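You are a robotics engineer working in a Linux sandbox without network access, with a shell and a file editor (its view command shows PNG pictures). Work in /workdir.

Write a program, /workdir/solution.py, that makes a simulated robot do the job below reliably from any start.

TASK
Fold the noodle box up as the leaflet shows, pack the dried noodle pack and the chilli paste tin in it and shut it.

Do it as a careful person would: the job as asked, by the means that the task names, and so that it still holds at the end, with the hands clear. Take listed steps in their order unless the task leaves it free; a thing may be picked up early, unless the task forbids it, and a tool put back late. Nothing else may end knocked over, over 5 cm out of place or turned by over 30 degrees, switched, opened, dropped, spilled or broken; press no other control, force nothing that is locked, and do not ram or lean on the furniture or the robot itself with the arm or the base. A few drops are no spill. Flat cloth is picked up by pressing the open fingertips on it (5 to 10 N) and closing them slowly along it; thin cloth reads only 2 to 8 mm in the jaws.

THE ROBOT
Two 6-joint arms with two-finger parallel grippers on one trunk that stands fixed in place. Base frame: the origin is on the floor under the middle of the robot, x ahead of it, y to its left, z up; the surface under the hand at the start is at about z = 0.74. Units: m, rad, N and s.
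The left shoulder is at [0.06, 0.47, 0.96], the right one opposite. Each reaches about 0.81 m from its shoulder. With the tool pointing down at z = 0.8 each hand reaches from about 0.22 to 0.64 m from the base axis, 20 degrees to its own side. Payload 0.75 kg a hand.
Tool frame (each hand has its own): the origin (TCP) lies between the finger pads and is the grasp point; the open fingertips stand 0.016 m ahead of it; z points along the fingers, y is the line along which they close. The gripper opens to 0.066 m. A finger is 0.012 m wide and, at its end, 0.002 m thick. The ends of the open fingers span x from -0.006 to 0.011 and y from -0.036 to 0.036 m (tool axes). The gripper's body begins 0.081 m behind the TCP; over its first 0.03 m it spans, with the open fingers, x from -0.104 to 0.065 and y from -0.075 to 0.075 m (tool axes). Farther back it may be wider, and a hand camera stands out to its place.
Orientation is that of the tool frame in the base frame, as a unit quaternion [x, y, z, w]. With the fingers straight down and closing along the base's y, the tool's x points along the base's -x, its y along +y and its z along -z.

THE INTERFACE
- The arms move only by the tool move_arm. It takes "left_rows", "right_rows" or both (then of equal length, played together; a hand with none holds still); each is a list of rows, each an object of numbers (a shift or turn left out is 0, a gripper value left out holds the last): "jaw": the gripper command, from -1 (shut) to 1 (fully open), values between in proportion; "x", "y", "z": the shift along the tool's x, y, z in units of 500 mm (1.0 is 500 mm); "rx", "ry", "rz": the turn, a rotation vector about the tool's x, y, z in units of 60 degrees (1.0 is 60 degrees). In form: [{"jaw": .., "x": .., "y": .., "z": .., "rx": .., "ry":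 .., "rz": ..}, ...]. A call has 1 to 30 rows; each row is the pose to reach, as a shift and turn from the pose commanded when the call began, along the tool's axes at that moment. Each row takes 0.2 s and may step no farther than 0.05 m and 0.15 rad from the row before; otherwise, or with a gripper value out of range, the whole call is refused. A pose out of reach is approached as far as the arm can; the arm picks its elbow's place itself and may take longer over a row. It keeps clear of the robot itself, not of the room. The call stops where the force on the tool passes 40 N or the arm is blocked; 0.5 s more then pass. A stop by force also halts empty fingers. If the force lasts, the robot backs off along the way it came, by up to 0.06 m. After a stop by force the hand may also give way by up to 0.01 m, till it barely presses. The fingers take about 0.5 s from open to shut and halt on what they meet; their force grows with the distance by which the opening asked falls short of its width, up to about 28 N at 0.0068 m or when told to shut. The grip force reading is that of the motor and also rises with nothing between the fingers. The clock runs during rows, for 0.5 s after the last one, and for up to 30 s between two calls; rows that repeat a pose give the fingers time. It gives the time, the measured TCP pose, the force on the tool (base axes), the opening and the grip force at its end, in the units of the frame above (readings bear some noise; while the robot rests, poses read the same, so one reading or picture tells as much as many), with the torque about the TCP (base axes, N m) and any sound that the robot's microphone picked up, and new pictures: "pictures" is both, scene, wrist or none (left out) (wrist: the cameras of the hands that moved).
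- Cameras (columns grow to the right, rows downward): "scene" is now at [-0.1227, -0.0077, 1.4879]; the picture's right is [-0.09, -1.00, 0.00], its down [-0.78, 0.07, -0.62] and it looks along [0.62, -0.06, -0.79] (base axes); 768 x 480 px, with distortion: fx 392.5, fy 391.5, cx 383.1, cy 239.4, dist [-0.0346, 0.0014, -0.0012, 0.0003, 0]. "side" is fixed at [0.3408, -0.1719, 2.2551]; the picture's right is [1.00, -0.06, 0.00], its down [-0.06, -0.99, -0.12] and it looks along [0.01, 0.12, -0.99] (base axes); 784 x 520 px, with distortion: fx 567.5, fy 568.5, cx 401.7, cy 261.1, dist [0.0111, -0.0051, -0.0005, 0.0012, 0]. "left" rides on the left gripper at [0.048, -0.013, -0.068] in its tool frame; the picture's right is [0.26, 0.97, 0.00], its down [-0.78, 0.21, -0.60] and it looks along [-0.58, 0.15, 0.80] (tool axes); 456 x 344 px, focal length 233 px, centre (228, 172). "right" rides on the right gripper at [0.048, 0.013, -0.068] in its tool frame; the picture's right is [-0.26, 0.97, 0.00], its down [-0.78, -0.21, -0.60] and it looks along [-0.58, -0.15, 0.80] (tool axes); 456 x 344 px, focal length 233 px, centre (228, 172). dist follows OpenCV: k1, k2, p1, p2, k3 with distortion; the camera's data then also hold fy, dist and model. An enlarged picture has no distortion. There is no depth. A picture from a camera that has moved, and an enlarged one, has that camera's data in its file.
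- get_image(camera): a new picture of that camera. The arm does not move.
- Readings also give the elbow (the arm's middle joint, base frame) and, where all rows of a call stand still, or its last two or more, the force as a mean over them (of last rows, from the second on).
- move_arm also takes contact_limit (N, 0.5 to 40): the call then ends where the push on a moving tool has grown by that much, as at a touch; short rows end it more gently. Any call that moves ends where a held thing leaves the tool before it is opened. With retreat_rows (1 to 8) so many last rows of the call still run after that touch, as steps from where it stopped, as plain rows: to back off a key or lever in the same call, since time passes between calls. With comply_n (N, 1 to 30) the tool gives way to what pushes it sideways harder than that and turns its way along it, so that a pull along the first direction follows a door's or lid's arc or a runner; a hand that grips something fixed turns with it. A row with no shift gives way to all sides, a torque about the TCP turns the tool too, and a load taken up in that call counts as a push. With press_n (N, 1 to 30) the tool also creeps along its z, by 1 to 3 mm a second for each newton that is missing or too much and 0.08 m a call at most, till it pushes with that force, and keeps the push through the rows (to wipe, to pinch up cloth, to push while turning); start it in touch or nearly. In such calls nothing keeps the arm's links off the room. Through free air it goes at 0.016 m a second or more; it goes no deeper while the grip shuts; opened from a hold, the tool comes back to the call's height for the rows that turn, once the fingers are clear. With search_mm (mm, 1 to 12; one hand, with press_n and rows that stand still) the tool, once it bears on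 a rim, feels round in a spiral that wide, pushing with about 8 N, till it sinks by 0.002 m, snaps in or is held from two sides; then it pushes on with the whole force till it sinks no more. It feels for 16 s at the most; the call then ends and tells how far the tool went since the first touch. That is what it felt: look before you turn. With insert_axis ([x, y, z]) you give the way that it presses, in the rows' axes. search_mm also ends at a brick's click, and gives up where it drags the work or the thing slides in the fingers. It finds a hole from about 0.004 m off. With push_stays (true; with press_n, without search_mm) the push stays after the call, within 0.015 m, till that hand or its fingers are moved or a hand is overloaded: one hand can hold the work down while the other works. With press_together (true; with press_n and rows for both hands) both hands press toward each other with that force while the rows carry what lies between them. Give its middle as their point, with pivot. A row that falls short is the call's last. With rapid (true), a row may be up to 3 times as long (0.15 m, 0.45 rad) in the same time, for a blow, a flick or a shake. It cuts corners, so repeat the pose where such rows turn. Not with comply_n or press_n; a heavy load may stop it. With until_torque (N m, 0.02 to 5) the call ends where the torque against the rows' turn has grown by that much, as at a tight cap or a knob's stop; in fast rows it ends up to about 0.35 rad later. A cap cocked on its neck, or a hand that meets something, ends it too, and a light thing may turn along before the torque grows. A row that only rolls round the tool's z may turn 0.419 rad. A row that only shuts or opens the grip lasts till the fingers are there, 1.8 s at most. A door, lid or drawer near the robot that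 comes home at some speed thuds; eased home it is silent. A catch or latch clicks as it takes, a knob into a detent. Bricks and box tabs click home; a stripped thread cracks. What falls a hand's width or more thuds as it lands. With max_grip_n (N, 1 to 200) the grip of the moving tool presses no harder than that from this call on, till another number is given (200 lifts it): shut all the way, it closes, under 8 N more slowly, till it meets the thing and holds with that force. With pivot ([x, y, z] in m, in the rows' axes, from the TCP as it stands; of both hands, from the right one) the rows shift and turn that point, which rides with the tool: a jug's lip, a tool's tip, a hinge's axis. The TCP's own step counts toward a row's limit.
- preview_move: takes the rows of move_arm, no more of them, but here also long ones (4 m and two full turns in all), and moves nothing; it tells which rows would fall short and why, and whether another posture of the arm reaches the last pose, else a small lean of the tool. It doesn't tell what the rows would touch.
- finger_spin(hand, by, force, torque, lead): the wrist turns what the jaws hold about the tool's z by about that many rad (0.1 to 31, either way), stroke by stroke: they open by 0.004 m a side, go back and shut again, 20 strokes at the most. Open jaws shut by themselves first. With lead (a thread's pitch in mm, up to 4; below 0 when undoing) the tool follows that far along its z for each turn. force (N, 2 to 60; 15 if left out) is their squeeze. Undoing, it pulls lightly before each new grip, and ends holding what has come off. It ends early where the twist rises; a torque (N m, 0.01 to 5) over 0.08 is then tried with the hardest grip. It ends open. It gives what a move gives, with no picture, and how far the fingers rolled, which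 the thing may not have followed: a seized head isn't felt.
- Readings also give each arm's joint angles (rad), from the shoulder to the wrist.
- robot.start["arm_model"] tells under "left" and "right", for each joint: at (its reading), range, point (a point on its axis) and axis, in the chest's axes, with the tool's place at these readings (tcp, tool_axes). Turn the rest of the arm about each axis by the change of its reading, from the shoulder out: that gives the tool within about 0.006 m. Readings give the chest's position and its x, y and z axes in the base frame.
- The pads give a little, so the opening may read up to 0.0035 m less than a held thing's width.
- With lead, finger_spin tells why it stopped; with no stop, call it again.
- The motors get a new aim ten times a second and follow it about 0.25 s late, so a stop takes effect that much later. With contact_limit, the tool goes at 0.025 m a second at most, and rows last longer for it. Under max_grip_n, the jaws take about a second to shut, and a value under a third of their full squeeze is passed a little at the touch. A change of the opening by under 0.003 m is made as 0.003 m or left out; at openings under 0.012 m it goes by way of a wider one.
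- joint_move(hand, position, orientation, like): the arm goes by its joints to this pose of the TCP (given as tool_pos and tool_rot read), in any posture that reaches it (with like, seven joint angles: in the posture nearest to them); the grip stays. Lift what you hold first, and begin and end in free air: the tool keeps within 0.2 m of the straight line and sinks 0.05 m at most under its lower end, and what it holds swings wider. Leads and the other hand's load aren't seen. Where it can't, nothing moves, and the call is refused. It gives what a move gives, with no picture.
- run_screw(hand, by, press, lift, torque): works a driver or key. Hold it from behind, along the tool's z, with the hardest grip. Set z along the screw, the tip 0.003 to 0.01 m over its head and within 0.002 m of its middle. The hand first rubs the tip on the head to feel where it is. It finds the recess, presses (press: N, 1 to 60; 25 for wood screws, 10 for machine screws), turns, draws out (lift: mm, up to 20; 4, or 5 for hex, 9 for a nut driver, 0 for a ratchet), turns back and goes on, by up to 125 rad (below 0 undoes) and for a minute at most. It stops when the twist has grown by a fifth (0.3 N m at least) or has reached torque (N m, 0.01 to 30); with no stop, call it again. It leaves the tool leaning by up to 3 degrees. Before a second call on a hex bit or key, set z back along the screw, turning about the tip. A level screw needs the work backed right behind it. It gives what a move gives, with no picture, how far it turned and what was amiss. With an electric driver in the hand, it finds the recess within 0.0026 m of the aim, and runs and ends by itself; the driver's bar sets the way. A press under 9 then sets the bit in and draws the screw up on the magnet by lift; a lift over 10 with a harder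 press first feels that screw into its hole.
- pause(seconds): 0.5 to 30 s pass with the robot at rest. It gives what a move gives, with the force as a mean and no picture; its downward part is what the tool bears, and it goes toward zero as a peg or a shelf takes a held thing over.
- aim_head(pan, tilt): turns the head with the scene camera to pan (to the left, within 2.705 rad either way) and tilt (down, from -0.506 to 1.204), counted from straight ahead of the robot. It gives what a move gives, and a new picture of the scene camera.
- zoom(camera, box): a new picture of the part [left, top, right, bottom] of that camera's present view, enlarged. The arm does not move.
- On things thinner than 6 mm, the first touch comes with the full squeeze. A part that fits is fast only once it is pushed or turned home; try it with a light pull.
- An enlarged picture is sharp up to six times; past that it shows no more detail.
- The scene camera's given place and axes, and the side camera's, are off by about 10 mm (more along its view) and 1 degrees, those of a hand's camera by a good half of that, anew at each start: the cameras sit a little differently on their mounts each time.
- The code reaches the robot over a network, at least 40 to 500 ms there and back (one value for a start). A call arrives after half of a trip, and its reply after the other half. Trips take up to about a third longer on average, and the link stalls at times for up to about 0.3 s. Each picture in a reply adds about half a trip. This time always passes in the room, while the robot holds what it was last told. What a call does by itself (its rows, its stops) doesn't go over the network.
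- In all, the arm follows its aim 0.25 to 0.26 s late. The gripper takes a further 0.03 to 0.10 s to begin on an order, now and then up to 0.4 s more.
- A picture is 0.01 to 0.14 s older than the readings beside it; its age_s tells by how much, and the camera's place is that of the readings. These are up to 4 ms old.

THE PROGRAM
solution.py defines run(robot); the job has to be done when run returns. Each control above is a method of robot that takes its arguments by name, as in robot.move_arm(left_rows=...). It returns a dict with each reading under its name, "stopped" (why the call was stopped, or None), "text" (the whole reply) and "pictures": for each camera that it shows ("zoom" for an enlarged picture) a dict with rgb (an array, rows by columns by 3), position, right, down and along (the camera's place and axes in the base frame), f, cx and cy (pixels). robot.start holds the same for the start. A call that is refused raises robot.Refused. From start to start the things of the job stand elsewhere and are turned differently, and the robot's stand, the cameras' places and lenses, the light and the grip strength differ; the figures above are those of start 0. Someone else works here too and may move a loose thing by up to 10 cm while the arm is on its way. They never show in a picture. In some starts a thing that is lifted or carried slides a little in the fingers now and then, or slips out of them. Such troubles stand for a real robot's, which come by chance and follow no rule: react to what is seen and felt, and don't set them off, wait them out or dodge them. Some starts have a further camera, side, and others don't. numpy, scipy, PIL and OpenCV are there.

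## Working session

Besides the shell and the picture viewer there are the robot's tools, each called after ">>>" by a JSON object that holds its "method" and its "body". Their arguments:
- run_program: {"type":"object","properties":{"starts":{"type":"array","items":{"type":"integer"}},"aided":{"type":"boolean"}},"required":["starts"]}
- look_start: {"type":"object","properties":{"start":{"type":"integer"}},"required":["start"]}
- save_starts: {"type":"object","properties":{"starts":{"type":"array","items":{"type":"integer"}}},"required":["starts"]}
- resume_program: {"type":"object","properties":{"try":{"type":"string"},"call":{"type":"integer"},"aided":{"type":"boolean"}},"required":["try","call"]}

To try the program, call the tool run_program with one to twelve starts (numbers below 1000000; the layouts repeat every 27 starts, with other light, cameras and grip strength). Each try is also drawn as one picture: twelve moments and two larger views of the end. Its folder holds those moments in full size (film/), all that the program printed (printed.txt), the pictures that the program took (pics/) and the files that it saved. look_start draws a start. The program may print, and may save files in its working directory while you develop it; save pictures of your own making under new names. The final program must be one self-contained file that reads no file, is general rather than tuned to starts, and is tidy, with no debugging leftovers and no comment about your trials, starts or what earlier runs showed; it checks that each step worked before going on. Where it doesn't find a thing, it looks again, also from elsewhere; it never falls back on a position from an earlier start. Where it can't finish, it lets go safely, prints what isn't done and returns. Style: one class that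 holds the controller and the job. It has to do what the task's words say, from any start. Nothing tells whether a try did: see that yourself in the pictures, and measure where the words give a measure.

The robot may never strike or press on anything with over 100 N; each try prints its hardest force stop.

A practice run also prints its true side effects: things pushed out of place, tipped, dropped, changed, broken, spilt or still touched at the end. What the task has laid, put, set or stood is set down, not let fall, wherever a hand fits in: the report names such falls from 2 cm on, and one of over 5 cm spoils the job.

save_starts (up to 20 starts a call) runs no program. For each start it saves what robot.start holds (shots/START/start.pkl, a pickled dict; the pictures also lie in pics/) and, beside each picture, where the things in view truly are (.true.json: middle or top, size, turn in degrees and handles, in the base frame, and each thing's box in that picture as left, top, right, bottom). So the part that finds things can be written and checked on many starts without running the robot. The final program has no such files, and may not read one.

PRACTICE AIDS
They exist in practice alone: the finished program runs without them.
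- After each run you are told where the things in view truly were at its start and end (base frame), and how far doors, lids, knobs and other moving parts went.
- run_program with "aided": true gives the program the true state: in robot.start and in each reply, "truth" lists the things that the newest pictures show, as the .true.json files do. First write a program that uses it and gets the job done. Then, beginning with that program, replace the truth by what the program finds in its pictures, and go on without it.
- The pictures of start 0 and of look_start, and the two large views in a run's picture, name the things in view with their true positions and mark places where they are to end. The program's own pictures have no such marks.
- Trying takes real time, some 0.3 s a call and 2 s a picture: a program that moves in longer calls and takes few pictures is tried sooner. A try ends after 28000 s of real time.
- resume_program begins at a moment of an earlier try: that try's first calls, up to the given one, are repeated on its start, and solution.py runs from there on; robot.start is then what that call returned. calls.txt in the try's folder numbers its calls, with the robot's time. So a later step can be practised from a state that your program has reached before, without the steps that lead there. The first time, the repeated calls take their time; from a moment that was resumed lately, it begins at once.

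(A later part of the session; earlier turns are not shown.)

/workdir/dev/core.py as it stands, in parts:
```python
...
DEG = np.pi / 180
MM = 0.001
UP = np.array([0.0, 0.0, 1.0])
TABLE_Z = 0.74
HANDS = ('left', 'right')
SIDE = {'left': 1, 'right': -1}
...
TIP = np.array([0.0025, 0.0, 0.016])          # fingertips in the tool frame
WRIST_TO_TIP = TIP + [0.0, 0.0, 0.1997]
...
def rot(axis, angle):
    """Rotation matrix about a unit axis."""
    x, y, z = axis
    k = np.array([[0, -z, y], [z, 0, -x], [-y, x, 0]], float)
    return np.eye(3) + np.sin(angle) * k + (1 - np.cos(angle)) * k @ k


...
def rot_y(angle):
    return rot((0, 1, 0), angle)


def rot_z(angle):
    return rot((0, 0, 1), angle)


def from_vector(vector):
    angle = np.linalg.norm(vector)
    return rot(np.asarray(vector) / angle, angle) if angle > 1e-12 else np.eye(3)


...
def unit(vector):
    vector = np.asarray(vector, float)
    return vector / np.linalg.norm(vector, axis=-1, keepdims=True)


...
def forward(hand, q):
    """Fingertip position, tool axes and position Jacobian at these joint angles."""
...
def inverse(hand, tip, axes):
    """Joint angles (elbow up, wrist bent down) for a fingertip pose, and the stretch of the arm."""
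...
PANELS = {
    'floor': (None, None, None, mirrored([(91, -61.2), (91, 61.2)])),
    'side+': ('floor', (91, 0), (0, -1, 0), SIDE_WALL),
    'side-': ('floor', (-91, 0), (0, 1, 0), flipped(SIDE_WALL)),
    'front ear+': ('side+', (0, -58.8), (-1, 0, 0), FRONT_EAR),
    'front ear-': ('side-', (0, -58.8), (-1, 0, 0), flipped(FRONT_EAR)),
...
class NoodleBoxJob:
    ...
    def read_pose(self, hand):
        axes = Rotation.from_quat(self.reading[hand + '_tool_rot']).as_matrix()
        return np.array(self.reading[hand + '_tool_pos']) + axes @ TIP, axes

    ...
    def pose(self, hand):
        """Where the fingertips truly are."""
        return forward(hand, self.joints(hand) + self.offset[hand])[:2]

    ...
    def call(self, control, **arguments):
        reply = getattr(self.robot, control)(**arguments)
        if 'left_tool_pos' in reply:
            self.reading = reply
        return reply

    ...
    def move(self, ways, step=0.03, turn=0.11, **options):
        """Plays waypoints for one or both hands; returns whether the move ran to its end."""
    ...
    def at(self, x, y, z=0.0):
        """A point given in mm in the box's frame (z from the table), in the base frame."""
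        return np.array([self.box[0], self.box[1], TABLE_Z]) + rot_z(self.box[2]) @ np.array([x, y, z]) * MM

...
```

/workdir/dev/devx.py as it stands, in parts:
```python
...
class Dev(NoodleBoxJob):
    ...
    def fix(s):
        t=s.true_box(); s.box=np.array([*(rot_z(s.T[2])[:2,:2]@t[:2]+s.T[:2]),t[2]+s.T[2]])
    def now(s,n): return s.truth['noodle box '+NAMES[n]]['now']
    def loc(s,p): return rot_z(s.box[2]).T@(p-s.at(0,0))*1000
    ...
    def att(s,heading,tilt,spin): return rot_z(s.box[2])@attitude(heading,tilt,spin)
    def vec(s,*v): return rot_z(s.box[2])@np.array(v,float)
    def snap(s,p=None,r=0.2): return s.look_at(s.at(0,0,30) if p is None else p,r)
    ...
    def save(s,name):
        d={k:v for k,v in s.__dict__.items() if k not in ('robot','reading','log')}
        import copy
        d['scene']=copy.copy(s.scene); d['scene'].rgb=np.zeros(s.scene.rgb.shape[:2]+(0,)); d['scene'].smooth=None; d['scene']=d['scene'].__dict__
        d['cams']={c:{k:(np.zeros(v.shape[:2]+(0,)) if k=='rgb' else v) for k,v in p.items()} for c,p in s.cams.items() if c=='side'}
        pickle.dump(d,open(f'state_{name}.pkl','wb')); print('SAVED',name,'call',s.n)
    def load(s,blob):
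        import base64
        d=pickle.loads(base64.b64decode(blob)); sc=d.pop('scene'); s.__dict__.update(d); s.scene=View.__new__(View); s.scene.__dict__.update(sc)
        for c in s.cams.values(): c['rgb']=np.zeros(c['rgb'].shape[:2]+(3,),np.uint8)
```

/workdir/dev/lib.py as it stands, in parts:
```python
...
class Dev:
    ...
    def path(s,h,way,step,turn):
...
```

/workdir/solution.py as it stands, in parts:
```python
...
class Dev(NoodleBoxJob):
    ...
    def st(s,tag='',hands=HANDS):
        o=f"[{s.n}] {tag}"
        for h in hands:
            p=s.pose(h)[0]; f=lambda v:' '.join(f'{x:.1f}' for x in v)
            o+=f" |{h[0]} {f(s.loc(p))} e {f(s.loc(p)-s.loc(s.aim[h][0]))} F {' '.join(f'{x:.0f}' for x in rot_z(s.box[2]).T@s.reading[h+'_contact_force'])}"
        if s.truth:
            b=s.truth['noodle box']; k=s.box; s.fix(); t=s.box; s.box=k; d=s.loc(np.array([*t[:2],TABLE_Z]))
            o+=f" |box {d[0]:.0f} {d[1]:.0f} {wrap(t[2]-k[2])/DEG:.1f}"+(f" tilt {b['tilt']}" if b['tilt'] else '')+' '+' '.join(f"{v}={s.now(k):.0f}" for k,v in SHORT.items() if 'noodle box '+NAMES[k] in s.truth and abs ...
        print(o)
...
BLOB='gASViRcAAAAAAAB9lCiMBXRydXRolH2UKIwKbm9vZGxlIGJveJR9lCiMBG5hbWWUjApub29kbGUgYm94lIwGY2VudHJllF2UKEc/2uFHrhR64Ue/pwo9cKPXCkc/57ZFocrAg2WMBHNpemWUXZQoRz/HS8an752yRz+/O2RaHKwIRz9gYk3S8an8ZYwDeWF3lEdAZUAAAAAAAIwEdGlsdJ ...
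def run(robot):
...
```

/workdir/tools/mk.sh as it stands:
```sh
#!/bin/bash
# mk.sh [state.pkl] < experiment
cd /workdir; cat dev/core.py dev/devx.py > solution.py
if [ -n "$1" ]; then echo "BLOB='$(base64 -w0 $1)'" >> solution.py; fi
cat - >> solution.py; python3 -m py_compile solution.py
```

>>> {"method": "resume_program", "body": {"try": "008_start6", "call": 11, "aided": true}}

```text
start 6: the program ran to its end; ended at 48 s after 13 calls; force stops 0; side effects: none; picture: runs/014_start6/film.png
truly, at the start (base frame, m): noodle box middle [0.42, -0.045, 0.741], turned 170.0 degrees; dried noodle pack middle [0.367, 0.402, 0.749], turned 80.0 degrees; noodle box inside top [0.419, -0.047, 0.742], turned 170.0 degrees; chilli paste tin middle [0.459, -0.44, 0.748], turned -48.0 degrees; noodle box right front ear middle [0.314, 0.061, 0.741], turned to -0.0 degrees (shut 90.0, open 0.0); noodle box lid middle [0.389, -0.226, 0.741], turned to 0.0 degrees (shut 90.0, open 0.0); noodle box front wall middle [0.435, 0.046, 0.741], turned to -0.0 degrees (shut 90.0, open 0.0); noodle box wall top middle [0.441, 0.081, 0.741], turned to -0.0 degrees (shut 90.0, open 0.0); noodle box inner wall middle [0.447, 0.115, 0.741], turned to -0.0 degrees (shut 90.0, open 0.0); noodle box right side middle [0.299, -0.024, 0.741], turned to 0.0 degrees (shut 90.0, open 0.0); noodle box lid tongue middle [0.377, -0.296, 0.741], turned to 0.0 degrees (shut 90.0, open 0.0); noodle box back wall middle [0.404, -0.137, 0.741], turned to -0.0 degrees (shut 90.0, open 0.0); noodle box right back ear middle [0.28, -0.097, 0.741], turned to 0.0 degrees (shut 90.0, open 0.0); noodle box left back ear middle [0.535, -0.14, 0.741], turned to 0.0 degrees (shut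 90.0, open 0.0); noodle box left front ear middle [0.554, 0.02, 0.741], turned to -0.0 degrees (shut 90.0, open 0.0); noodle box left side middle [0.54, -0.065, 0.741], turned to 0.0 degrees (shut 90.0, open 0.0)
truly, at the end (base frame, m): noodle box middle [0.42, -0.045, 0.741], turned 170.0 degrees; dried noodle pack middle [0.367, 0.402, 0.749], turned 80.0 degrees; noodle box inside top [0.419, -0.047, 0.742], turned 170.0 degrees; chilli paste tin middle [0.459, -0.44, 0.748], turned -48.0 degrees; noodle box front wall middle [0.435, 0.046, 0.741], turned to -0.0 degrees (shut 90.0, open 0.0); noodle box wall top middle [0.441, 0.081, 0.741], turned to -0.0 degrees (shut 90.0, open 0.0); noodle box inner wall middle [0.447, 0.115, 0.741], turned to -0.0 degrees (shut 90.0, open 0.0); noodle box left front ear middle [0.554, 0.02, 0.741], turned to -0.0 degrees (shut 90.0, open 0.0); noodle box right front ear middle [0.314, 0.061, 0.741], turned to -0.0 degrees (shut 90.0, open 0.0); noodle box left side middle [0.54, -0.065, 0.741], turned to 0.0 degrees (shut 90.0, open 0.0); noodle box right side middle [0.299, -0.024, 0.741], turned to 0.0 degrees (shut 90.0, open 0.0); noodle box back wall middle [0.404, -0.137, 0.741], turned to -0.0 degrees (shut 90.0, open 0.0); noodle box left back ear middle [0.535, -0.14, 0.741], turned to 0.0 degrees (shut 90.0, open 0.0); noodle box right back ear middle [0.28, -0.097, 0.741], turned to 0.0 degrees (shut 90.0, open 0.0); noodle box lid middle [0.389, -0.226, 0.741], turned to 0.0 degrees (shut 90.0, open 0.0); leaflet middle [0.753, -0.138, 0.873], turned -100.0 degrees
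truly, parts that move: noodle box right front ear turns from 90 (shut) to 0 (open) degrees: -0 at the start, -0 to -0 on the way, -0 at the end; noodle box lid turns from 90 (shut) to 0 (open) degrees: 0 at the start, 0 to 0 on the way, 0 at the end; noodle box front wall turns from 90 (shut) to 0 (open) degrees: -0 at the start, -0 to -0 on the way, -0 at the end; noodle box wall top turns from 90 (shut) to 0 (open) degrees: -0 at the start, -0 to -0 on the way, -0 at the end; noodle box inner wall turns from 90 (shut) to 0 (open) degrees: -0 at the start, -0 to -0 on the way, -0 at the end; noodle box right side turns from 90 (shut) to 0 (open) degrees: 0 at the start, 0 to 0 on the way, 0 at the end; noodle box lid tongue turns from 90 (shut) to 0 (open) degrees: 0 at the start, 0 to 0 on the way, 0 at the end; noodle box back wall turns from 90 (shut) to 0 (open) degrees: -0 at the start, -0 to -0 on the way, -0 at the end
   TXT 24 taken
```

```bash
cd /workdir && cat > tools/gripview.py <<'E'
import sys,pickle; sys.path.insert(0,'/workdir/dev')
from core import *
info=pickle.load(open('/workdir/runs/014_start6/grip.pkl','rb'))
out=[]
for k,(rgb,o,ax,f,c,q,jaw) in enumerate(info[:4]):
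    tip,R,_=forward('right',q)
    # rectify onto the tool's plane facing the camera
    d=R.T@(o-tip); lat=0 if abs(d[1])>abs(d[0]) else 1
    S=2.0
    u,v=np.meshgrid(np.arange(-280,20,1/S),np.arange(-120,120,1/S))
    P=np.zeros(u.shape+(3,)); P[...,2]=u; P[...,lat]=v
    W=(P*MM-[TIP[0],0,0])@R.T+tip; dd=(W-o)@ax; px=(dd[...,:2]/dd[...,2:]*f+c).astype(np.float32)
    im=cv2.remap(rgb[...,::-1],px[...,0],px[...,1],cv2.INTER_LINEAR); im=(255*(im/255.)**0.5).astype(np.uint8).copy()
    for a in range(-280,21,20):
        cv2.line(im,(int((a+280)*S),0),(int((a+280)*S),6),(0,0,255)); cv2.putText(im,str(-a),(int((a+280)*S),18),0,0.35,(0,0,255))
        for b in range(-120,121,20): cv2.circle(im,(int((a+280)*S),int((b+120)*S)),1,(0,255,255),-1)
    for b in range(-100,121,20): cv2.putText(im,'xy'[lat]+str(b),(2,int((b+120)*S)),0,0.35,(0,0,255))
    out.append(im); print(d)
cv2.imwrite('/workdir/tmp/g.png',np.vstack([np.hstack(out[:2]),np.hstack(out[2:])]))
E
python3 tools/gripview.py
```

```text
[-0.00084569  0.80186204 -0.05381449]
[ 0.00150983  0.80235064 -0.05990544]
[ 0.80086773 -0.00230527 -0.05367641]
[-0.79288696  0.00252057 -0.05539108]
```

View /workdir/tmp/g.png

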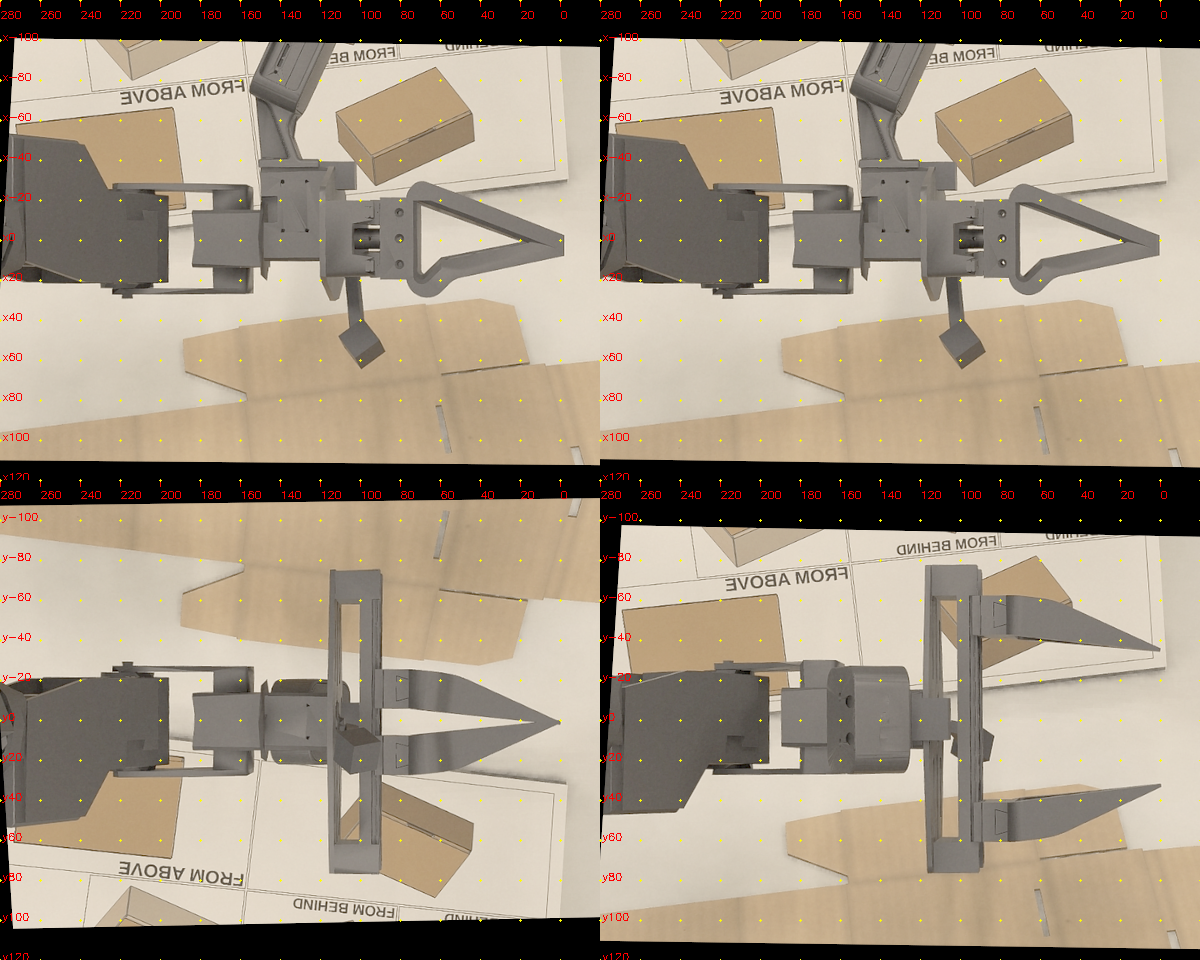

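```bash
cd /workdir && cat > dev/geo.py <<'E'
"""Offline clearance model of the arms, and a drawing tool."""
import sys; sys.path.insert(0,'/workdir/dev')
from core import *
from scipy.spatial import ConvexHull
import itertools
def bx(x,y,z): return np.array(list(itertools.product(x,y,z)),float)
def ring(r,z,n=8): return np.array([[r*np.cos(a),r*np.sin(a),z] for a in (np.arange(n)+.5)*2*np.pi/n])
class Part:
    def __init__(s,name,v):
        s.name=name; s.v=np.array(v,float)*MM; h=ConvexHull(s.v); s.eq=np.unique(h.equations.round(6),axis=0); s.tri=h.simplices; s.n=h.equations[:,:3]
        e={tuple(sorted(p)) for t in h.simplices for p in itertools.combinations(t,2)}
        s.p=np.vstack([s.v]+[np.linspace(s.v[a],s.v[b],2+int(np.linalg.norm(s.v[a]-s.v[b])/0.012))[1:-1] for a,b in e])
        s.c=s.v.mean(0); s.r=np.linalg.norm(s.v-s.c,axis=1).max()
def finger(k): return Part('finger',np.vstack([bx((-3,8),(0,2*k),[0]),bx((-22,20),(8*k,25*k),[-57]),bx((-28,28),(8*k,26*k),[-70]),bx((-20,20),(8*k,26*k),[-92])]))
F={1:finger(1),-1:finger(-1)}
BODY=[Part('rail',bx((-24,24),(-76,76),(-92,-118))),Part('motor',bx((-40,18),(-24,24),(-102,-152))),Part('d405',np.vstack([bx([-40],(-24,24),(-128,-152)),bx([-64],(-26,26),(-128,-157)),bx([-104],(-26,26),(-110,-140))])),Part('wrist',np.vstack([ring(36,-150),ring(36,-235)]))]
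CAM={h:Part('cam',bx((42,65),(-13*SIDE[h]-12,-13*SIDE[h]+12),(-88,-111))) for h in HANDS}
FORE=[Part('fore',np.vstack([ring(32,10),ring(52,-50),ring(52,-110)])),Part('fore2',np.vstack([ring(35,-110),ring(35,-320)]))]
PLATE=Part('plate',bx((-300,180),(-600,600),(600,830)))
def arm(hand,tip,axes,jaw):
    q,st=inverse(hand,tip,axes); o=tip-axes@[TIP[0],0,0]; g=(jaw+1)*0.0165
    P=[(F[k],o+axes[:,1]*g*k,axes) for k in (1,-1)]+[(p,o,axes) for p in BODY+[CAM[hand]]]
    m=-SIDE[hand]; up=rot_z(m*q[0])@rot_y(q[1]); fore=up@rot_y(q[2]-np.pi/2)@rot_y(np.pi/2); w=tip-axes@WRIST_TO_TIP
    return P+[(p,w,fore) for p in FORE]
def sd(A,pts):
    p,o,R=A; l=(pts-o)@R; return (l@p.eq[:,:3].T+p.eq[:,3]).max(1).min()
def gap(As,Bs):
    best=(0.2,'','')
    for A in As:
        for B in Bs:
            if np.linalg.norm(A[1]+A[2]@A[0].c-B[1]-B[2]@B[0].c)-A[0].r-B[0].r>best[0]: continue
            d=min(sd(A,B[0].p@B[2].T+B[1]),sd(B,A[0].p@A[2].T+A[1]))
            if d<best[0]: best=(d,A[0].name,B[0].name)
    return best
def low(As): return min(((A[0].v@A[2].T+A[1])[:,2].min()-TABLE_Z,A[0].name) for A in As if A[0].name!='finger')
def plate(As): return min((sd((PLATE,np.zeros(3),np.eye(3)),A[0].p@A[2].T+A[1]),A[0].name) for A in As)
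def frames(ang):
    T={}
    for n,(par,pt,ax,_) in PANELS.items():
        if par is None: T[n]=(np.eye(3),np.zeros(3)); continue
        R=rot(ax,ang.get(n,0)*DEG); c=np.array([*pt,1.0]); Rp,tp=T[par]; T[n]=(Rp@R,Rp@(c-R@c)+tp)
    return T
PP={n:Part(n,[(x,y,z) for x,y in v[3] for z in (0,2)]) for n,v in PANELS.items()}
def boxparts(box,ang):
    Rb=rot_z(box[2]); ob=np.array([box[0],box[1],TABLE_Z])
    return [(PP[n],ob+Rb@t*MM,Rb@R) for n,(R,t) in frames(ang).items()]
def limits(hand,tip,axes):
    q,st=inverse(hand,tip,axes); o=[]
    if st>0.592: o.append(f'stretch {st:.3f}')
    if q[4]<0.2: o.append(f'q5 {q[4]:.2f}')
    if q[4]>2.15: o.append(f'q5 {q[4]:.2f}')
    if abs(q[5])>3.0: o.append(f'q6 {q[5]:.2f}')
    if abs(q[3])>2.2: o.append(f'q4 {q[3]:.2f}')
    return o
def draw(parts,centre,az,el,size=420,span=0.5,label=''):
    d=-np.array([np.cos(el*DEG)*np.cos(az*DEG),np.cos(el*DEG)*np.sin(az*DEG),np.sin(el*DEG)]); r=unit(np.cross(d,UP)); u=np.cross(d,r)
    im=np.full((size,size,3),235,np.uint8); Z=np.full((size,size),9.0); yy,xx=np.mgrid[:size,:size]
    for (p,o,R),col in parts:
        W=p.v@R.T+o-centre; V=np.stack([W@r,W@u],1)/span*size+size/2; D=W@d
        for t,n in zip(p.tri,p.n@R.T):
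            if n@d>-1e-4: continue
            m=np.zeros((size,size),np.uint8); cv2.fillConvexPoly(m,np.round(V[t]).astype(np.int32),1); k=m>0
            if not k.any(): continue
            try: c=np.linalg.solve(np.c_[V[t],np.ones(3)],D[t])
            except Exception: continue
            z=np.clip(c[0]*xx[k]+c[1]*yy[k]+c[2],D[t].min(),D[t].max()); ok=z<Z[k]; iy,ix=yy[k][ok],xx[k][ok]; Z[iy,ix]=z[ok]
            im[iy,ix]=np.array(col)*(0.55+0.45*abs(n@unit(-d+0.6*r-0.7*u)))
    cv2.putText(im,label,(4,14),0,0.45,(0,0,160)); return im
def scene(box,ang,hands):
    P=[(b,(110,170,215)) for b in boxparts(box,ang)]
    for h,a in hands.items(): P+=[(x,(200,130,110) if h=='left' else (110,190,120)) for x in arm(h,*a)]
    return P
E
cat > tools/dry.py <<'E'
"""dry.py state.pkl : plays solution.py on an ideal robot and reports reach and clearance."""
import sys,pickle,importlib.util; sys.path.insert(0,'/workdir/dev')
from geo import *
sp=importlib.util.spec_from_file_location('sol','/workdir/solution.py'); M=importlib.util.module_from_spec(sp); sp.loader.exec_module(M)
st=pickle.load(open(sys.argv[1],'rb'))
class Fake:
    def __init__(s):
        s.P={h:st['sent'][h] for h in HANDS}; s.jaw=dict(st['jaw']); s.n=st['n']; s.start=s.rep(); s.last=''
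    def rep(s):
        r={'stopped':None,'text':'','clock':0}
        for h,(t,R) in s.P.items():
            r[h+'_tool_pos']=t-R@TIP; r[h+'_tool_rot']=Rotation.from_matrix(R).as_quat(); r[h+'_contact_force']=np.zeros(3); r[h+'_grip_width']=(s.jaw[h]+1)*0.033; r[h+'_grasp_force']=0
        return r
    def check(s):
        A={h:arm(h,*s.P[h],s.jaw[h]) for h in HANDS}; g=gap(A['left'],A['right']); o={}
        if g[0]<0.02: o['arms']=(g[0],f'{g[0]*1000:.0f} {g[1]}/{g[2]}')
        for h in HANDS:
            l=limits(h,*s.P[h]); p=plate(A[h]); w=low(A[h])
            if l: o[h]=(0,' '.join(l))
            if p[0]<0.012: o[h+' plate']=(p[0],f'{p[0]*1000:.0f} {p[1]}')
            if w[0]<0.005: o[h+' table']=(w[0],f'{w[0]*1000:.0f} {w[1]}')
        return o
    def move_arm(s,left_rows=None,right_rows=None,**k):
        s.n+=1; S=dict(s.P); R={'left':left_rows,'right':right_rows}; W={}
        for i in range(len(left_rows or right_rows)):
            for h,rows in R.items():
                if rows:
                    r=rows[i]; t,A=S[h]; B=A@from_vector(np.array([r['rx'],r['ry'],r['rz']])*60*DEG)
                    s.P[h]=(t-A@TIP+A@[r['x'],r['y'],r['z']]*0.5+B@TIP,B); s.jaw[h]=r['jaw']
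            for a,b in s.check().items():
                if a not in W or b[0]<=W[a][0]: W[a]=b
        t='; '.join(f'{a}: {b[1]}' for a,b in W.items())
        if t: print('!!',s.n,t)
        return s.rep()
    def joint_move(s,hand,position,orientation,like=None):
        s.n+=1; R=Rotation.from_quat(orientation).as_matrix(); s.P[hand]=(np.array(position)+R@TIP,R); o=s.check()
        if o: print('!! jump',s.n,o)
        return s.rep()
    def pause(s,**k): s.n+=1; return s.rep()
M.Dev.snap=M.Dev.side=lambda *a,**k:None
if '-v' not in sys.argv: M.print=lambda *a,**k:None
M.Dev.save=lambda *a:None
M.run(Fake())
E
python3 tools/dry.py runs/010_start6/state_hold.pkl 2>&1 | head -5; ls runs/013_start6
```

```text
Traceback (most recent call last):
  File "/workdir/tools/dry.py", line 43, in <module>
    M.run(Fake())
    ~~~~~^^^^^^^^
  File "/workdir/solution.py", line 525, in run
calls.txt
film
film.png
pics
printed.txt
solution.py
state_hold2.pkl
```

```bash
cd /workdir && cp runs/013_start6/solution.py solution.py && python3 tools/dry.py runs/010_start6/state_hold.pkl 2>&1 | head -30; grep -n "TXT" runs/013_start6/printed.txt | head -5 | cut -c1-160
```

```text
!! 16 right: q5 0.14
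!! 17 right: q5 0.14
!! 18 right: q5 0.19
!! 19 arms: -3 fore/d405
!! 20 arms: -3 fore/d405
!! 21 arms: -8 fore/d405
!! 22 arms: -12 fore/d405
!! 23 arms: -21 fore/d405
!! 24 arms: -13 fore/d405
!! 25 arms: -15 fore/d405
!! 26 arms: -14 wrist/d405
!! 27 arms: -18 wrist/d405
!! 28 arms: -18 wrist/d405
!! 29 arms: -24 fore/d405
!! 30 arms: -21 fore/d405
!! 31 arms: -15 fore/d405
!! 32 arms: -26 wrist/d405
!! 33 arms: -28 wrist/d405
!! 34 arms: -29 wrist/d405
!! 35 arms: -29 wrist/d405
!! 36 arms: -25 fore/d405
!! 37 arms: -5 fore/d405; right plate: 2 rail
!! 38 arms: -4 fore/d405
!! 39 arms: -8 fore/d405
!! 40 arms: -12 fore/d405
!! 41 arms: -18 fore/d405
!! 42 arms: -9 fore/d405
!! 43 arms: -9 fore/d405
!! 44 arms: -29 wrist/d405
!! 45 arms: -31 wrist/d405
7:   TXT 23 right hand out of reach, approached as far as the arm can: row 3 (row 3: the arm would meet the other arm; short by 0.005 m and 0.0 rad)
12:   TXT 27 right hand out of reach, approached as far as the arm can: row 1 (row 1: the arm would meet the other arm; short by 0.009 m and 0.017 rad)
14:   TXT 28 right hand out of reach, approached as far as the arm can: row 2 (row 2: the arm would meet the other arm; short by 0.003 m and 0.0 rad)
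16:   TXT 29 right hand out of reach, approached as far as the arm can: row 2 (row 2: the arm would meet the other arm; short by 0.005 m and 0.0 rad)
19:   TXT 31 stopped in row 8 (right hand): the force on the tool passed its limit at 44 N (the readings are from after the stop); the commanded pose is now the
```

```bash
cd /workdir && tools/mk.sh runs/010_start6/state_hold.pkl <<'E'
def run(robot):
    s=Dev(robot); s.load(BLOB); s.fix()
    L=lambda *w,**k:s.move({'left':list(w)},**k)
    Rr=lambda *w,**k:s.move({'right':list(w)},**k)
    Rr(dict(at=s.at(-20,30,60),push=[0,0,0]),dict(at=s.at(60,170,100),axes=s.att(180,0,150)))
    L(dict(at=s.at(150,-60,80)),dict(at=s.at(-40,-45,40),axes=s.att(160,35,190),jaw=-1),dict(at=s.at(-40,-45,8)),dict(at=s.at(-40,-45,4),push=[0,0,-12],rows=3)); s.st('hold')
    Rr(dict(at=s.at(165,100,60),axes=s.att(180,0,90)))
    s.save('hold2')
    for face,tilt,f in (('shut',0,1),('shut',0,2),('shut',0,4),('shut',12,2),('shut',22,2),('shut',-10,2),('pad',5,1),('pad',5,2),('pad',5,4),('pad',25,2),('x',0,2),('x',18,2)):
        s.fix(); R=s.att(180,tilt,180 if face=='x' else 90)
        off=np.zeros(3)
        if face=='pad':
            off=R@[0,0.033,0]; off*=np.sign(-off[2])
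        lead={'pad':0,'shut':2.5,'x':7}[face]
        P=lambda x,z:s.at(x+lead,45,z)-off
        Rr(dict(at=P(160,25),axes=R,jaw=1 if face=='pad' else -1,rows=4),dict(at=P(160,6)),dict(at=P(160,0),push=[0,0,-1],rows=3))
        q=s.loc(s.pose('right')[0]+off); z0=q[2]; print(face,tilt,f,'land',q)
        Rr(dict(at=P(151,z0+0.5),push=s.vec(-f,0,0),rows=3),dict(rows=2)); q=s.loc(s.pose('right')[0]+off); s.st(f'  push {q[0]-lead:.1f} {q[2]:.1f}',[])
        for dz in (4,8,14):
            Rr(dict(at=P(151,z0+dz),push=s.vec(-f,0,0),rows=3)); q=s.loc(s.pose('right')[0]+off); s.st(f'  up {q[0]-lead:.1f} {q[2]:.1f}',[])
        Rr(dict(at=P(165,25),push=[0,0,0]))
        if s.now('side+')>1.5:
            s.st('  rel',[])
            Rr(dict(at=s.at(140,45,70),jaw=-1,rows=3),dict(at=s.at(140,45,2),push=[0,0,-3],rows=4),dict(at=s.at(140,45,30),push=[0,0,0])); s.st('  flat',[])
    s.snap()
E
python3 tools/dry.py runs/010_start6/state_hold.pkl 2>&1 | head -30
```

```text
!! 16 right: q5 0.17
!! 18 right: q6 -3.11
!! 19 right: q6 -3.12
!! 20 right: q6 -3.14
!! 21 right: q6 -3.14
!! 22 right: q6 -3.14
!! 23 right: q6 -3.14
!! 24 right: q6 -3.11
!! 25 right: q6 -3.12
!! 26 right: q6 -3.14
!! 27 right: q6 -3.14
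!! 28 right: q6 -3.14
!! 29 right: q6 -3.14
!! 30 right: q6 -3.11
!! 31 right: q6 -3.12
!! 32 right: q6 -3.13
!! 33 right: q6 -3.13
!! 34 right: q6 -3.13
!! 35 right: q6 -3.13
!! 36 right: q6 -3.11
!! 37 right: q6 -3.02; right plate: -0 rail
!! 38 right plate: 11 rail
!! 43 right plate: -13 rail
!! 44 right plate: -2 rail
!! 45 right plate: 12 rail
!! 48 right plate: 10 rail
!! 49 right: q6 3.01
!! 50 right: q6 3.00; arms: 13 rail/rail
!! 51 arms: 13 rail/rail; right: q6 3.00
!! 52 arms: 15 rail/rail; right: q6 3.00
```

```bash
cd /workdir && cat > tmp/e.py <<'E'
def run(robot):
    s=Dev(robot); s.load(BLOB); s.fix()
    L=lambda *w,**k:s.move({'left':list(w)},**k)
    Rr=lambda *w,**k:s.move({'right':list(w)},**k)
    Rr(dict(at=s.at(-20,30,60),push=[0,0,0]),dict(at=s.at(60,170,100),axes=s.att(270,10,270)))
    L(dict(at=s.at(150,-60,80)),dict(at=s.at(-55,-85,40),axes=s.att(160,35,160),jaw=1),dict(at=s.at(-55,-85,8)),dict(at=s.at(-55,-85,4),push=[0,0,-14],rows=3)); s.st('hold')
    Rr(dict(at=s.at(165,100,60),axes=s.att(180,0,270)))
    s.save('hold2')
    Y=45
    for face,tilt,f in (('shut',0,1),('shut',0,2),('shut',0,4),('shut',12,2),('shut',20,2),('pad',5,1),('pad',5,2),('pad',5,4),('pad',-5,2)):
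        s.fix(); R=s.att(180,tilt,180 if face=='x' else 270)
        off=np.zeros(3)
        if face=='pad':
            off=R@[0,0.033,0]; off*=np.sign(off@s.vec(1,0,0))
            if tilt<0: continue
        lead={'pad':0,'shut':2.5,'x':7}[face]
        P=lambda x,z:s.at(x+lead,Y,z)-off
        Rr(dict(at=P(160,25),axes=R,jaw=1 if face=='pad' else -1,rows=4),dict(at=P(160,6)),dict(at=P(160,0),push=[0,0,-1],rows=3))
        q=s.loc(s.pose('right')[0]+off); z0=q[2]; print(face,tilt,f,'land',q)
        Rr(dict(at=P(151,z0+0.5),push=s.vec(-f,0,0),rows=3),dict(rows=2)); q=s.loc(s.pose('right')[0]+off); s.st(f'  push {q[0]-lead:.1f} {q[2]:.1f}',[])
        for dz in (4,8,14):
            Rr(dict(at=P(151,z0+dz),push=s.vec(-f,0,0),rows=3)); q=s.loc(s.pose('right')[0]+off); s.st(f'  up {q[0]-lead:.1f} {q[2]:.1f}',[])
        Rr(dict(at=P(165,25),push=[0,0,0]))
        if s.now('side+')>1.5:
            s.st('  rel',[])
            Rr(dict(at=s.at(140,Y,70),jaw=-1,rows=3),dict(at=s.at(140,Y,2),push=[0,0,-3],rows=4),dict(at=s.at(140,Y,30),push=[0,0,0])); s.st('  flat',[])
    s.snap()
E
tools/mk.sh runs/010_start6/state_hold.pkl < tmp/e.py; python3 tools/dry.py runs/010_start6/state_hold.pkl 2>&1 | head -30
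```

```text
!! 16 right: q5 0.17
!! 37 right plate: 1 rail
!! 43 right plate: -9 rail
!! 44 right plate: 1 rail
```

```bash
cd /workdir && sed -i "s/('shut',12,2),('shut',20,2),/('shut',8,2),/" tmp/e.py && tools/mk.sh runs/010_start6/state_hold.pkl < tmp/e.py; python3 tools/dry.py runs/010_start6/state_hold.pkl 2>&1 | head -30
```

```text
!! 16 right: q5 0.17
!! 37 right plate: 6 rail
```

>>> {"method": "resume_program", "body": {"try": "010_start6", "call": 15, "aided": true}}

```text
start 6: the program ran to its end; ended at 111 s after 46 calls; force stops 0; side effects: noodle box is still touched; noodle box front is still touched; picture: runs/015_start6/film.png
truly, at the start (base frame, m): noodle box middle [0.42, -0.045, 0.741], turned 170.0 degrees; dried noodle pack middle [0.367, 0.402, 0.749], turned 80.0 degrees; noodle box inside top [0.419, -0.047, 0.742], turned 170.0 degrees; chilli paste tin middle [0.459, -0.44, 0.748], turned -48.0 degrees; noodle box right front ear middle [0.314, 0.061, 0.741], turned to -0.0 degrees (shut 90.0, open 0.0); noodle box lid middle [0.389, -0.226, 0.741], turned to 0.0 degrees (shut 90.0, open 0.0); noodle box front wall middle [0.435, 0.046, 0.741], turned to -0.0 degrees (shut 90.0, open 0.0); noodle box wall top middle [0.441, 0.081, 0.741], turned to -0.0 degrees (shut 90.0, open 0.0); noodle box inner wall middle [0.447, 0.115, 0.741], turned to -0.0 degrees (shut 90.0, open 0.0); noodle box right side middle [0.299, -0.024, 0.741], turned to 0.0 degrees (shut 90.0, open 0.0); noodle box lid tongue middle [0.377, -0.296, 0.741], turned to 0.0 degrees (shut 90.0, open 0.0); noodle box back wall middle [0.404, -0.137, 0.741], turned to -0.0 degrees (shut 90.0, open 0.0); noodle box right back ear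 middle [0.28, -0.097, 0.741], turned to 0.0 degrees (shut 90.0, open 0.0); noodle box left back ear middle [0.535, -0.14, 0.741], turned to 0.0 degrees (shut 90.0, open 0.0); noodle box left front ear middle [0.554, 0.02, 0.741], turned to -0.0 degrees (shut 90.0, open 0.0); noodle box left side middle [0.54, -0.065, 0.741], turned to 0.0 degrees (shut 90.0, open 0.0)
truly, at the end (base frame, m): noodle box middle [0.456, -0.008, 0.741], turned 159.0 degrees; dried noodle pack middle [0.367, 0.402, 0.749], turned 80.0 degrees; noodle box inside top [0.455, -0.01, 0.742], turned 159.0 degrees; chilli paste tin middle [0.459, -0.44, 0.748], turned -48.0 degrees; noodle box front wall middle [0.489, 0.079, 0.741], turned to 0.0 degrees (shut 90.0, open 0.0); noodle box right back ear middle [0.309, -0.032, 0.741], turned to 0.1 degrees (shut 90.0, open 0.0); noodle box wall top middle [0.501, 0.111, 0.741], turned to 0.5 degrees (shut 90.0, open 0.0); noodle box right side middle [0.342, 0.035, 0.741], turned to -0.0 degrees (shut 90.0, open 0.0); noodle box left front ear middle [0.6, 0.03, 0.742], turned to 1.3 degrees (shut 90.0, open 0.0); noodle box inner wall middle [0.513, 0.144, 0.741], turned to 0.0 degrees (shut 90.0, open 0.0); noodle box left side middle [0.57, -0.051, 0.741], turned to 0.1 degrees (shut 90.0, open 0.0); noodle box right front ear middle [0.372, 0.116, 0.741], turned to 0.9 degrees (shut 90.0, open 0.0); noodle box back wall middle [0.423, -0.095, 0.741], turned to -0.2 degrees (shut 90.0, open 0.0); noodle box left back ear middle [0.55, -0.123, 0.741], turned to 0.1 degrees (shut 90.0, open 0.0); noodle box lid middle [0.391, -0.18, 0.741], turned to 0.5 degrees (shut 90.0, open 0.0); noodle box lid tongue middle [0.366, -0.246, 0.742],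 turned to 0.0 degrees (shut 90.0, open 0.0)
truly, parts that move: noodle box right front ear turns from 90 (shut) to 0 (open) degrees: -0 at the start, -0 to 0.9 on the way, 0.9 at the end; noodle box lid turns from 90 (shut) to 0 (open) degrees: 0 at the start, 0 to 0.5 on the way, 0.5 at the end; noodle box front wall turns from 90 (shut) to 0 (open) degrees: -0 at the start, -0 to 0.3 on the way, 0 at the end; noodle box wall top turns from 90 (shut) to 0 (open) degrees: -0 at the start, -0 to 0.5 on the way, 0.5 at the end; noodle box inner wall turns from 90 (shut) to 0 (open) degrees: -0 at the start, -0 to -0 on the way, 0 at the end; noodle box right side turns from 90 (shut) to 0 (open) degrees: 0 at the start, 0 to 11.4 on the way, -0 at the end; noodle box lid tongue turns from 90 (shut) to 0 (open) degrees: 0 at the start, 0 to 0 on the way, 0 at the end; noodle box back wall turns from 90 (shut) to 0 (open) degrees: -0 at the start, -0.3 to -0 on the way, -0.2 at the end
[17] hold |l -56.0 -84.4 7.7 e -1.0 0.6 3.7 F 6 -4 20 |r 59.3 171.1 99.1 e -0.7 1.1 -0.9 F -1 -7 -4 |box 0 1 0.0 
SAVED hold2 call 18
shut 0 1 land [161.9539  48.9802  -1.2435]
[20]   push 150.7 -1.2 |box 0 0 0.0 
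[21]   up 150.5 0.9 |box -1 -0 0.0 S+=2
[22]   up 140.9 3.6 |box -1 -0 0.0 S+=1
[23]   up 140.9 8.9 |box -1 -0 -0.3 S+=1
shut 0 2 land [161.6623  45.9741  -0.0142]
[26]   push 150.2 -0.8 |box -1 0 0.4 S+=2
[27]   up 149.9 -0.7 |box -1 0 0.4 S+=2
[28]   up 149.9 2.6 |box -1 0 0.4 S+=5
[29]   up 148.5 9.2 |box -1 0 0.3 S+=11
shut 0 4 land [161.3285  48.2764  -1.2182]
[32]   push 147.9 -1.1 |box -2 0 1.1 F-=1
[33]   up 145.2 -0.8 |box -4 0 2.0 F-=1
[34]   up 108.8 5.8 |box -5 1 2.1 S+=1 F-=1
[35]   up 111.8 12.6 |box -5 1 2.1 S+=1 F-=1
shut 8 2 land [163.2818  46.2449  -1.1512]
[38]   push 150.9 -1.0 |box 0 0 -0.3 S+=1 F-=1
[39]   up 149.7 -0.0 |box -1 -0 0.3 S+=2 F-=1
[40]   up 149.7 3.9 |box -1 -0 0.3 S+=6 F-=1
[41]   up 148.5 10.7 |box -1 -0 0.3 S+=11 F-=1
pad 5 1 land [160.1527  46.5651  -0.8718]
[44]   push 151.8 -0.5 |box 0 0 0.1 F-=1 F+=1
[45]   up 151.9 -0.0 |box 0 0 0.1 S+=1 F-=1 F+=1
[46]   up 140.7 6.3 |box 0 0 0.1 S+=1 F-=1 F+=1
[47]   up 140.6 11.8 |box 0 0 0.1 S+=1 F-=1 F+=1
pad 5 2 land [161.4413  46.9315   0.6456]
[50]   push 152.1 1.6 |box -0 1 0.0 S+=2 F-=1 F+=1
[51]   up 151.7 3.5 |box -0 1 0.0 S+=4 F-=1 F+=1
[52]   up 151.6 6.4 |box -0 1 0.0 S+=6 F-=1 F+=1
[53]   up 131.3 13.2 |box -0 1 0.0 F-=1 F+=1
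pad 5 4 land [160.1092  46.6742  -1.1582]
[56]   push 150.1 0.3 |box -2 -1 0.6 F-=1 F+=1
[57]   up 149.2 1.9 |box -3 -1 0.9 S+=2 F-=1 F+=1
[58]   up 149.0 3.6 |box -3 -1 0.9 S+=4 F-=1 F+=1
[59]   up 148.1 9.1 |box -3 -1 0.9 S+=9 F-=1 F+=1
```

```bash
cd /workdir && cat > tmp/e.py <<'E'
def run(robot):
    s=Dev(robot); s.load(BLOB); s.fix()
    Rr=lambda *w,**k:s.move({'right':list(w)},**k)
    Y=45; R=s.att(180,4,270); f=2
    P=lambda x,z:s.at(x+2.5,Y,z)
    for k in range(4):
        s.fix()
        Rr(dict(at=P(160,25),axes=R,jaw=-1,push=[0,0,0],rows=4),dict(at=P(160,6)),dict(at=P(160,0),push=[0,0,-1],rows=3))
        z0=-1
        way=[dict(at=P(151,z0+0.5),push=s.vec(-f,0,0),rows=3),dict(rows=2)]
        way+=[dict(at=P(151+62*(np.cos(a*DEG)-1),z0+62*np.sin(a*DEG))) for a in (3,6,9,13,18,24,30)]
        Rr(*way); s.st('lift',['right'])
        if s.now('side+')>15: break
    for a in (40,50,60):
        Rr(dict(at=P(151+62*(np.cos(a*DEG)-1),z0+62*np.sin(a*DEG)-(a-30)/5),push=s.vec(-f*(70-a)/40,0,0),rows=2)); s.st(f'arc {a}',['right'])
    s.snap()
    A=lambda a,r=48:dict(at=P(89+r*np.cos(a*DEG)+3*np.sin(a*DEG),1+r*np.sin(a*DEG)-2*np.cos(a*DEG)),push=[0,0,0])
    Rr(A(60),dict(rows=2)); s.st('in',['right'])
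    Rr(A(45),A(30),A(15),dict(rows=2)); s.st('back',['right'])
    for th in (75,90,105,120,135,150,165):
        way=[A(a) for a in np.linspace(20,th,8)]
        Rr(*way,dict(rows=2)); s.st(f'fold {th}',['right'])
        if th in (105,150): s.snap()
        Rr(*way[::-1]); s.st('  rel',[])
    s.call('pause',seconds=10); s.st('wait',[]); s.call('pause',seconds=30); s.st('wait',[]); s.snap()
E
tools/mk.sh runs/015_start6/state_hold2.pkl < tmp/e.py; python3 tools/dry.py runs/015_start6/state_hold2.pkl 2>&1 | head -30
```

```text
!! 19 right plate: 11 rail
!! 21 right plate: 11 rail
!! 23 right plate: 11 rail
!! 25 right plate: 11 rail
!! 40 arms: 18 wrist/d405
!! 41 arms: 18 wrist/d405
!! 42 arms: 16 wrist/d405
!! 43 arms: 16 wrist/d405
!! 44 arms: 14 wrist/d405
!! 45 arms: 14 wrist/d405
```

>>> {"method": "resume_program", "body": {"try": "015_start6", "call": 18, "aided": true}}

```text
start 6: the program ran to its end; ended at 155 s after 33 calls; force stops 0; side effects: noodle box is still touched; noodle box front is still touched; picture: runs/016_start6/film.png
truly, at the start (base frame, m): noodle box middle [0.42, -0.045, 0.741], turned 170.0 degrees; dried noodle pack middle [0.367, 0.402, 0.749], turned 80.0 degrees; noodle box inside top [0.419, -0.047, 0.742], turned 170.0 degrees; chilli paste tin middle [0.459, -0.44, 0.748], turned -48.0 degrees; noodle box right front ear middle [0.314, 0.061, 0.741], turned to -0.0 degrees (shut 90.0, open 0.0); noodle box lid middle [0.389, -0.226, 0.741], turned to 0.0 degrees (shut 90.0, open 0.0); noodle box front wall middle [0.435, 0.046, 0.741], turned to -0.0 degrees (shut 90.0, open 0.0); noodle box wall top middle [0.441, 0.081, 0.741], turned to -0.0 degrees (shut 90.0, open 0.0); noodle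 box inner wall middle [0.447, 0.115, 0.741], turned to -0.0 degrees (shut 90.0, open 0.0); noodle box right side middle [0.299, -0.024, 0.741], turned to 0.0 degrees (shut 90.0, open 0.0); noodle box lid tongue middle [0.377, -0.296, 0.741], turned to 0.0 degrees (shut 90.0, open 0.0); noodle box back wall middle [0.404, -0.137, 0.741], turned to -0.0 degrees (shut 90.0, open 0.0); noodle box right back ear middle [0.28, -0.097, 0.741], turned to 0.0 degrees (shut 90.0, open 0.0); noodle box left back ear middle [0.535, -0.14, 0.741], turned to 0.0 degrees (shut 90.0, open 0.0); noodle box left front ear middle [0.554, 0.02, 0.741], turned to -0.0 degrees (shut 90.0, open 0.0); noodle box left side middle [0.54, -0.065, 0.741], turned to 0.0 degrees (shut 90.0, open 0.0)
truly, at the end (base frame, m): noodle box middle [0.45, -0.006, 0.741], turned 157.0 degrees; dried noodle pack middle [0.367, 0.402, 0.749], turned 80.0 degrees; noodle box inside top [0.449, -0.008, 0.742], turned 157.0 degrees; chilli paste tin middle [0.459, -0.44, 0.748], turned -48.0 degrees; noodle box right back ear middle [0.302, -0.025, 0.741], turned to 0.1 degrees (shut 90.0, open 0.0); noodle box front wall middle [0.486, 0.079, 0.741], turned to 0.1 degrees (shut 90.0, open 0.0); noodle box right side middle [0.337, 0.042, 0.741], turned to 0.1 degrees (shut 90.0, open 0.0); noodle box wall top middle [0.499, 0.111, 0.741], turned to 0.5 degrees (shut 90.0, open 0.0); noodle box left front ear middle [0.596, 0.026, 0.741], turned to 0.7 degrees (shut 90.0, open 0.0); noodle box inner wall middle [0.513, 0.143, 0.741], turned to -0.0 degrees (shut 90.0, open 0.0); noodle box left side middle [0.562, -0.053, 0.741], turned to 0.1 degrees (shut 90.0, open 0.0); noodle box right front ear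 middle [0.371, 0.121, 0.741], turned to 0.1 degrees (shut 90.0, open 0.0); noodle box back wall middle [0.414, -0.092, 0.741], turned to -0.2 degrees (shut 90.0, open 0.0); noodle box left back ear middle [0.54, -0.125, 0.741], turned to 0.1 degrees (shut 90.0, open 0.0); noodle box lid middle [0.378, -0.175, 0.741], turned to 0.1 degrees (shut 90.0, open 0.0); noodle box lid tongue middle [0.351, -0.241, 0.741], turned to 0.0 degrees (shut 90.0, open 0.0)
truly, parts that move: noodle box right front ear turns from 90 (shut) to 0 (open) degrees: -0 at the start, -0 to 0.1 on the way, 0.1 at the end; noodle box lid turns from 90 (shut) to 0 (open) degrees: 0 at the start, 0 to 0.2 on the way, 0.1 at the end; noodle box front wall turns from 90 (shut) to 0 (open) degrees: -0 at the start, -0 to 0.1 on the way, 0.1 at the end; noodle box wall top turns from 90 (shut) to 0 (open) degrees: -0 at the start, -0 to 0.5 on the way, 0.5 at the end; noodle box inner wall turns from 90 (shut) to 0 (open) degrees: -0 at the start, -0 to -0 on the way, -0 at the end; noodle box right side turns from 90 (shut) to 0 (open) degrees: 0 at the start, 0 to 0.6 on the way, 0.1 at the end; noodle box lid tongue turns from 90 (shut) to 0 (open) degrees: 0 at the start, 0 to 0 on the way, 0 at the end; noodle box back wall turns from 90 (shut) to 0 (open) degrees: -0 at the start, -0.2 to -0 on the way, -0.2 at the end
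[20] lift |r 126.8 47.6 28.8 e -18.4 2.6 -1.2 F -0 -3 -5 |box -1 1 -0.3 
[22] lift |r 125.4 47.7 28.9 e -19.8 2.7 -1.1 F 1 -1 -6 |box -1 -0 0.8 F-=1
[24] lift |r 124.9 46.6 28.1 e -20.3 1.6 -1.9 F 0 -1 -5 |box -1 1 0.3 S+=1 F-=1
[26] lift |r 123.5 47.0 29.6 e -21.7 2.0 -0.4 F 0 -5 -5 |box -1 1 0.6 F-=1
[27] arc 40 |r 124.1 48.1 34.9 e -14.9 3.1 -2.0 F -0 -1 -6 |box -1 1 0.6 F-=1
[28] arc 50 |r 121.5 47.3 40.2 e -9.8 2.3 -2.3 F -0 -5 -5 |box -1 1 0.3 F-=1
[29] arc 60 |r 117.7 46.4 45.3 e -4.8 1.4 -1.4 F -0 -1 -6 |box -1 1 0.3 F-=1
[31] in |r 117.5 44.1 40.4 e -0.6 -0.9 -1.2 F 0 4 1 |box -1 1 0.3 F-=1
[32] back |r 137.6 45.4 10.7 e -1.0 0.4 -0.8 F -0 1 4 |box -1 1 0.3 F-=1
[33] fold 75 |r 105.9 46.3 47.9 e -0.9 1.3 1.0 F 1 2 -4 |box -1 1 0.3 F-=1
[34]   rel |box -1 1 0.3 F-=1
[35] fold 90 |r 94.2 45.5 50.5 e -0.3 0.5 1.5 F 1 11 1 |box -1 1 0.3 F-=1
[36]   rel |box -1 1 0.3 F-=1
[37] fold 105 |r 80.7 45.8 48.7 e -1.3 0.8 0.8 F 2 13 2 |box -1 1 0.3 F-=1
[39]   rel |box -1 1 0.3 F-=1
[40] fold 120 |r 70.7 43.3 43.5 e 0.6 -1.7 -0.1 F 1 5 2 |box -1 1 0.3 F-=1
[41]   rel |box -1 1 0.3 F-=1
[42] fold 135 |r 58.9 45.4 37.5 e -0.8 0.4 1.1 F 1 12 2 |box -1 1 0.3 F-=1
[43]   rel |box -1 1 0.3 F-=1
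[44] fold 150 |r 50.9 45.4 27.3 e -0.6 0.4 0.6 F 2 12 3 |box -1 1 0.3 F-=1
[46]   rel |box -1 1 0.3 F-=1
[47] fold 165 |r 45.9 43.3 18.6 e -0.0 -1.7 3.3 F 0 5 2 |box -1 1 0.3 F-=1
[48]   rel |box -1 1 0.3 F-=1
[49] wait |box -1 1 0.3 F-=1
[50] wait |box -1 1 0.3 F-=1
```

```bash
cd /workdir && cat > tmp/e.py <<'E'
def run(robot):
    s=Dev(robot); s.load(BLOB); s.fix()
    Rr=lambda *w,**k:s.move({'right':list(w)},**k)
    Y=45
    for face,tilt,f in (('shut',4,2),('shut',4,2),('shut',4,3),('shut',4,3),('shut',4,4),('pad',5,2),('pad',5,3),('pad',5,3),('pad',5,4)):
        s.fix(); R=s.att(180,tilt,270); off=np.zeros(3)
        if face=='pad':
            off=R@[0,0.033,0]; off*=np.sign(off@s.vec(1,0,0))
        lead={'pad':0,'shut':2.5}[face]
        P=lambda x,z:s.at(x+lead,Y,z)-off
        def q():
            p=s.loc(s.pose('right')[0]+off); k=s.box; s.fix(); b=s.at(153,Y); s.box=k
            return p[0]-lead-s.loc(b)[0],p[2]
        def log(): a=q(); return f"({a[0]:.1f} {a[1]:.1f} h{62*np.sin(s.now('side+')*DEG):.1f})"
        Rr(dict(at=P(157,25),axes=R,jaw=1 if face=='pad' else -1,push=[0,0,0],rows=4),dict(at=P(157,6)),dict(at=P(157,0),push=[0,0,-1],rows=3))
        o=log(); z0=-1
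        Rr(dict(at=P(151,z0),push=s.vec(-f,0,0),rows=4)); o+=log()
        for dz in (1,2,3,4,5.5,7,9,12,16):
            Rr(dict(at=P(151,z0+dz),rows=2)); o+=log()
            if q()[0]<-10: break
        print(face,tilt,f,o)
        Rr(dict(at=P(165,25),push=[0,0,0]))
        if s.now('side+')>1.5:
            s.st('  rel',[])
            Rr(dict(at=s.at(140,Y,70),jaw=-1,rows=3),dict(at=s.at(140,Y,2),push=[0,0,-3],rows=4),dict(at=s.at(140,Y,30),push=[0,0,0])); s.st('  flat',[])
E
tools/mk.sh runs/015_start6/state_hold2.pkl < tmp/e.py; python3 tools/dry.py runs/015_start6/state_hold2.pkl 2>&1 | head -30
```

```text
(no output)
```

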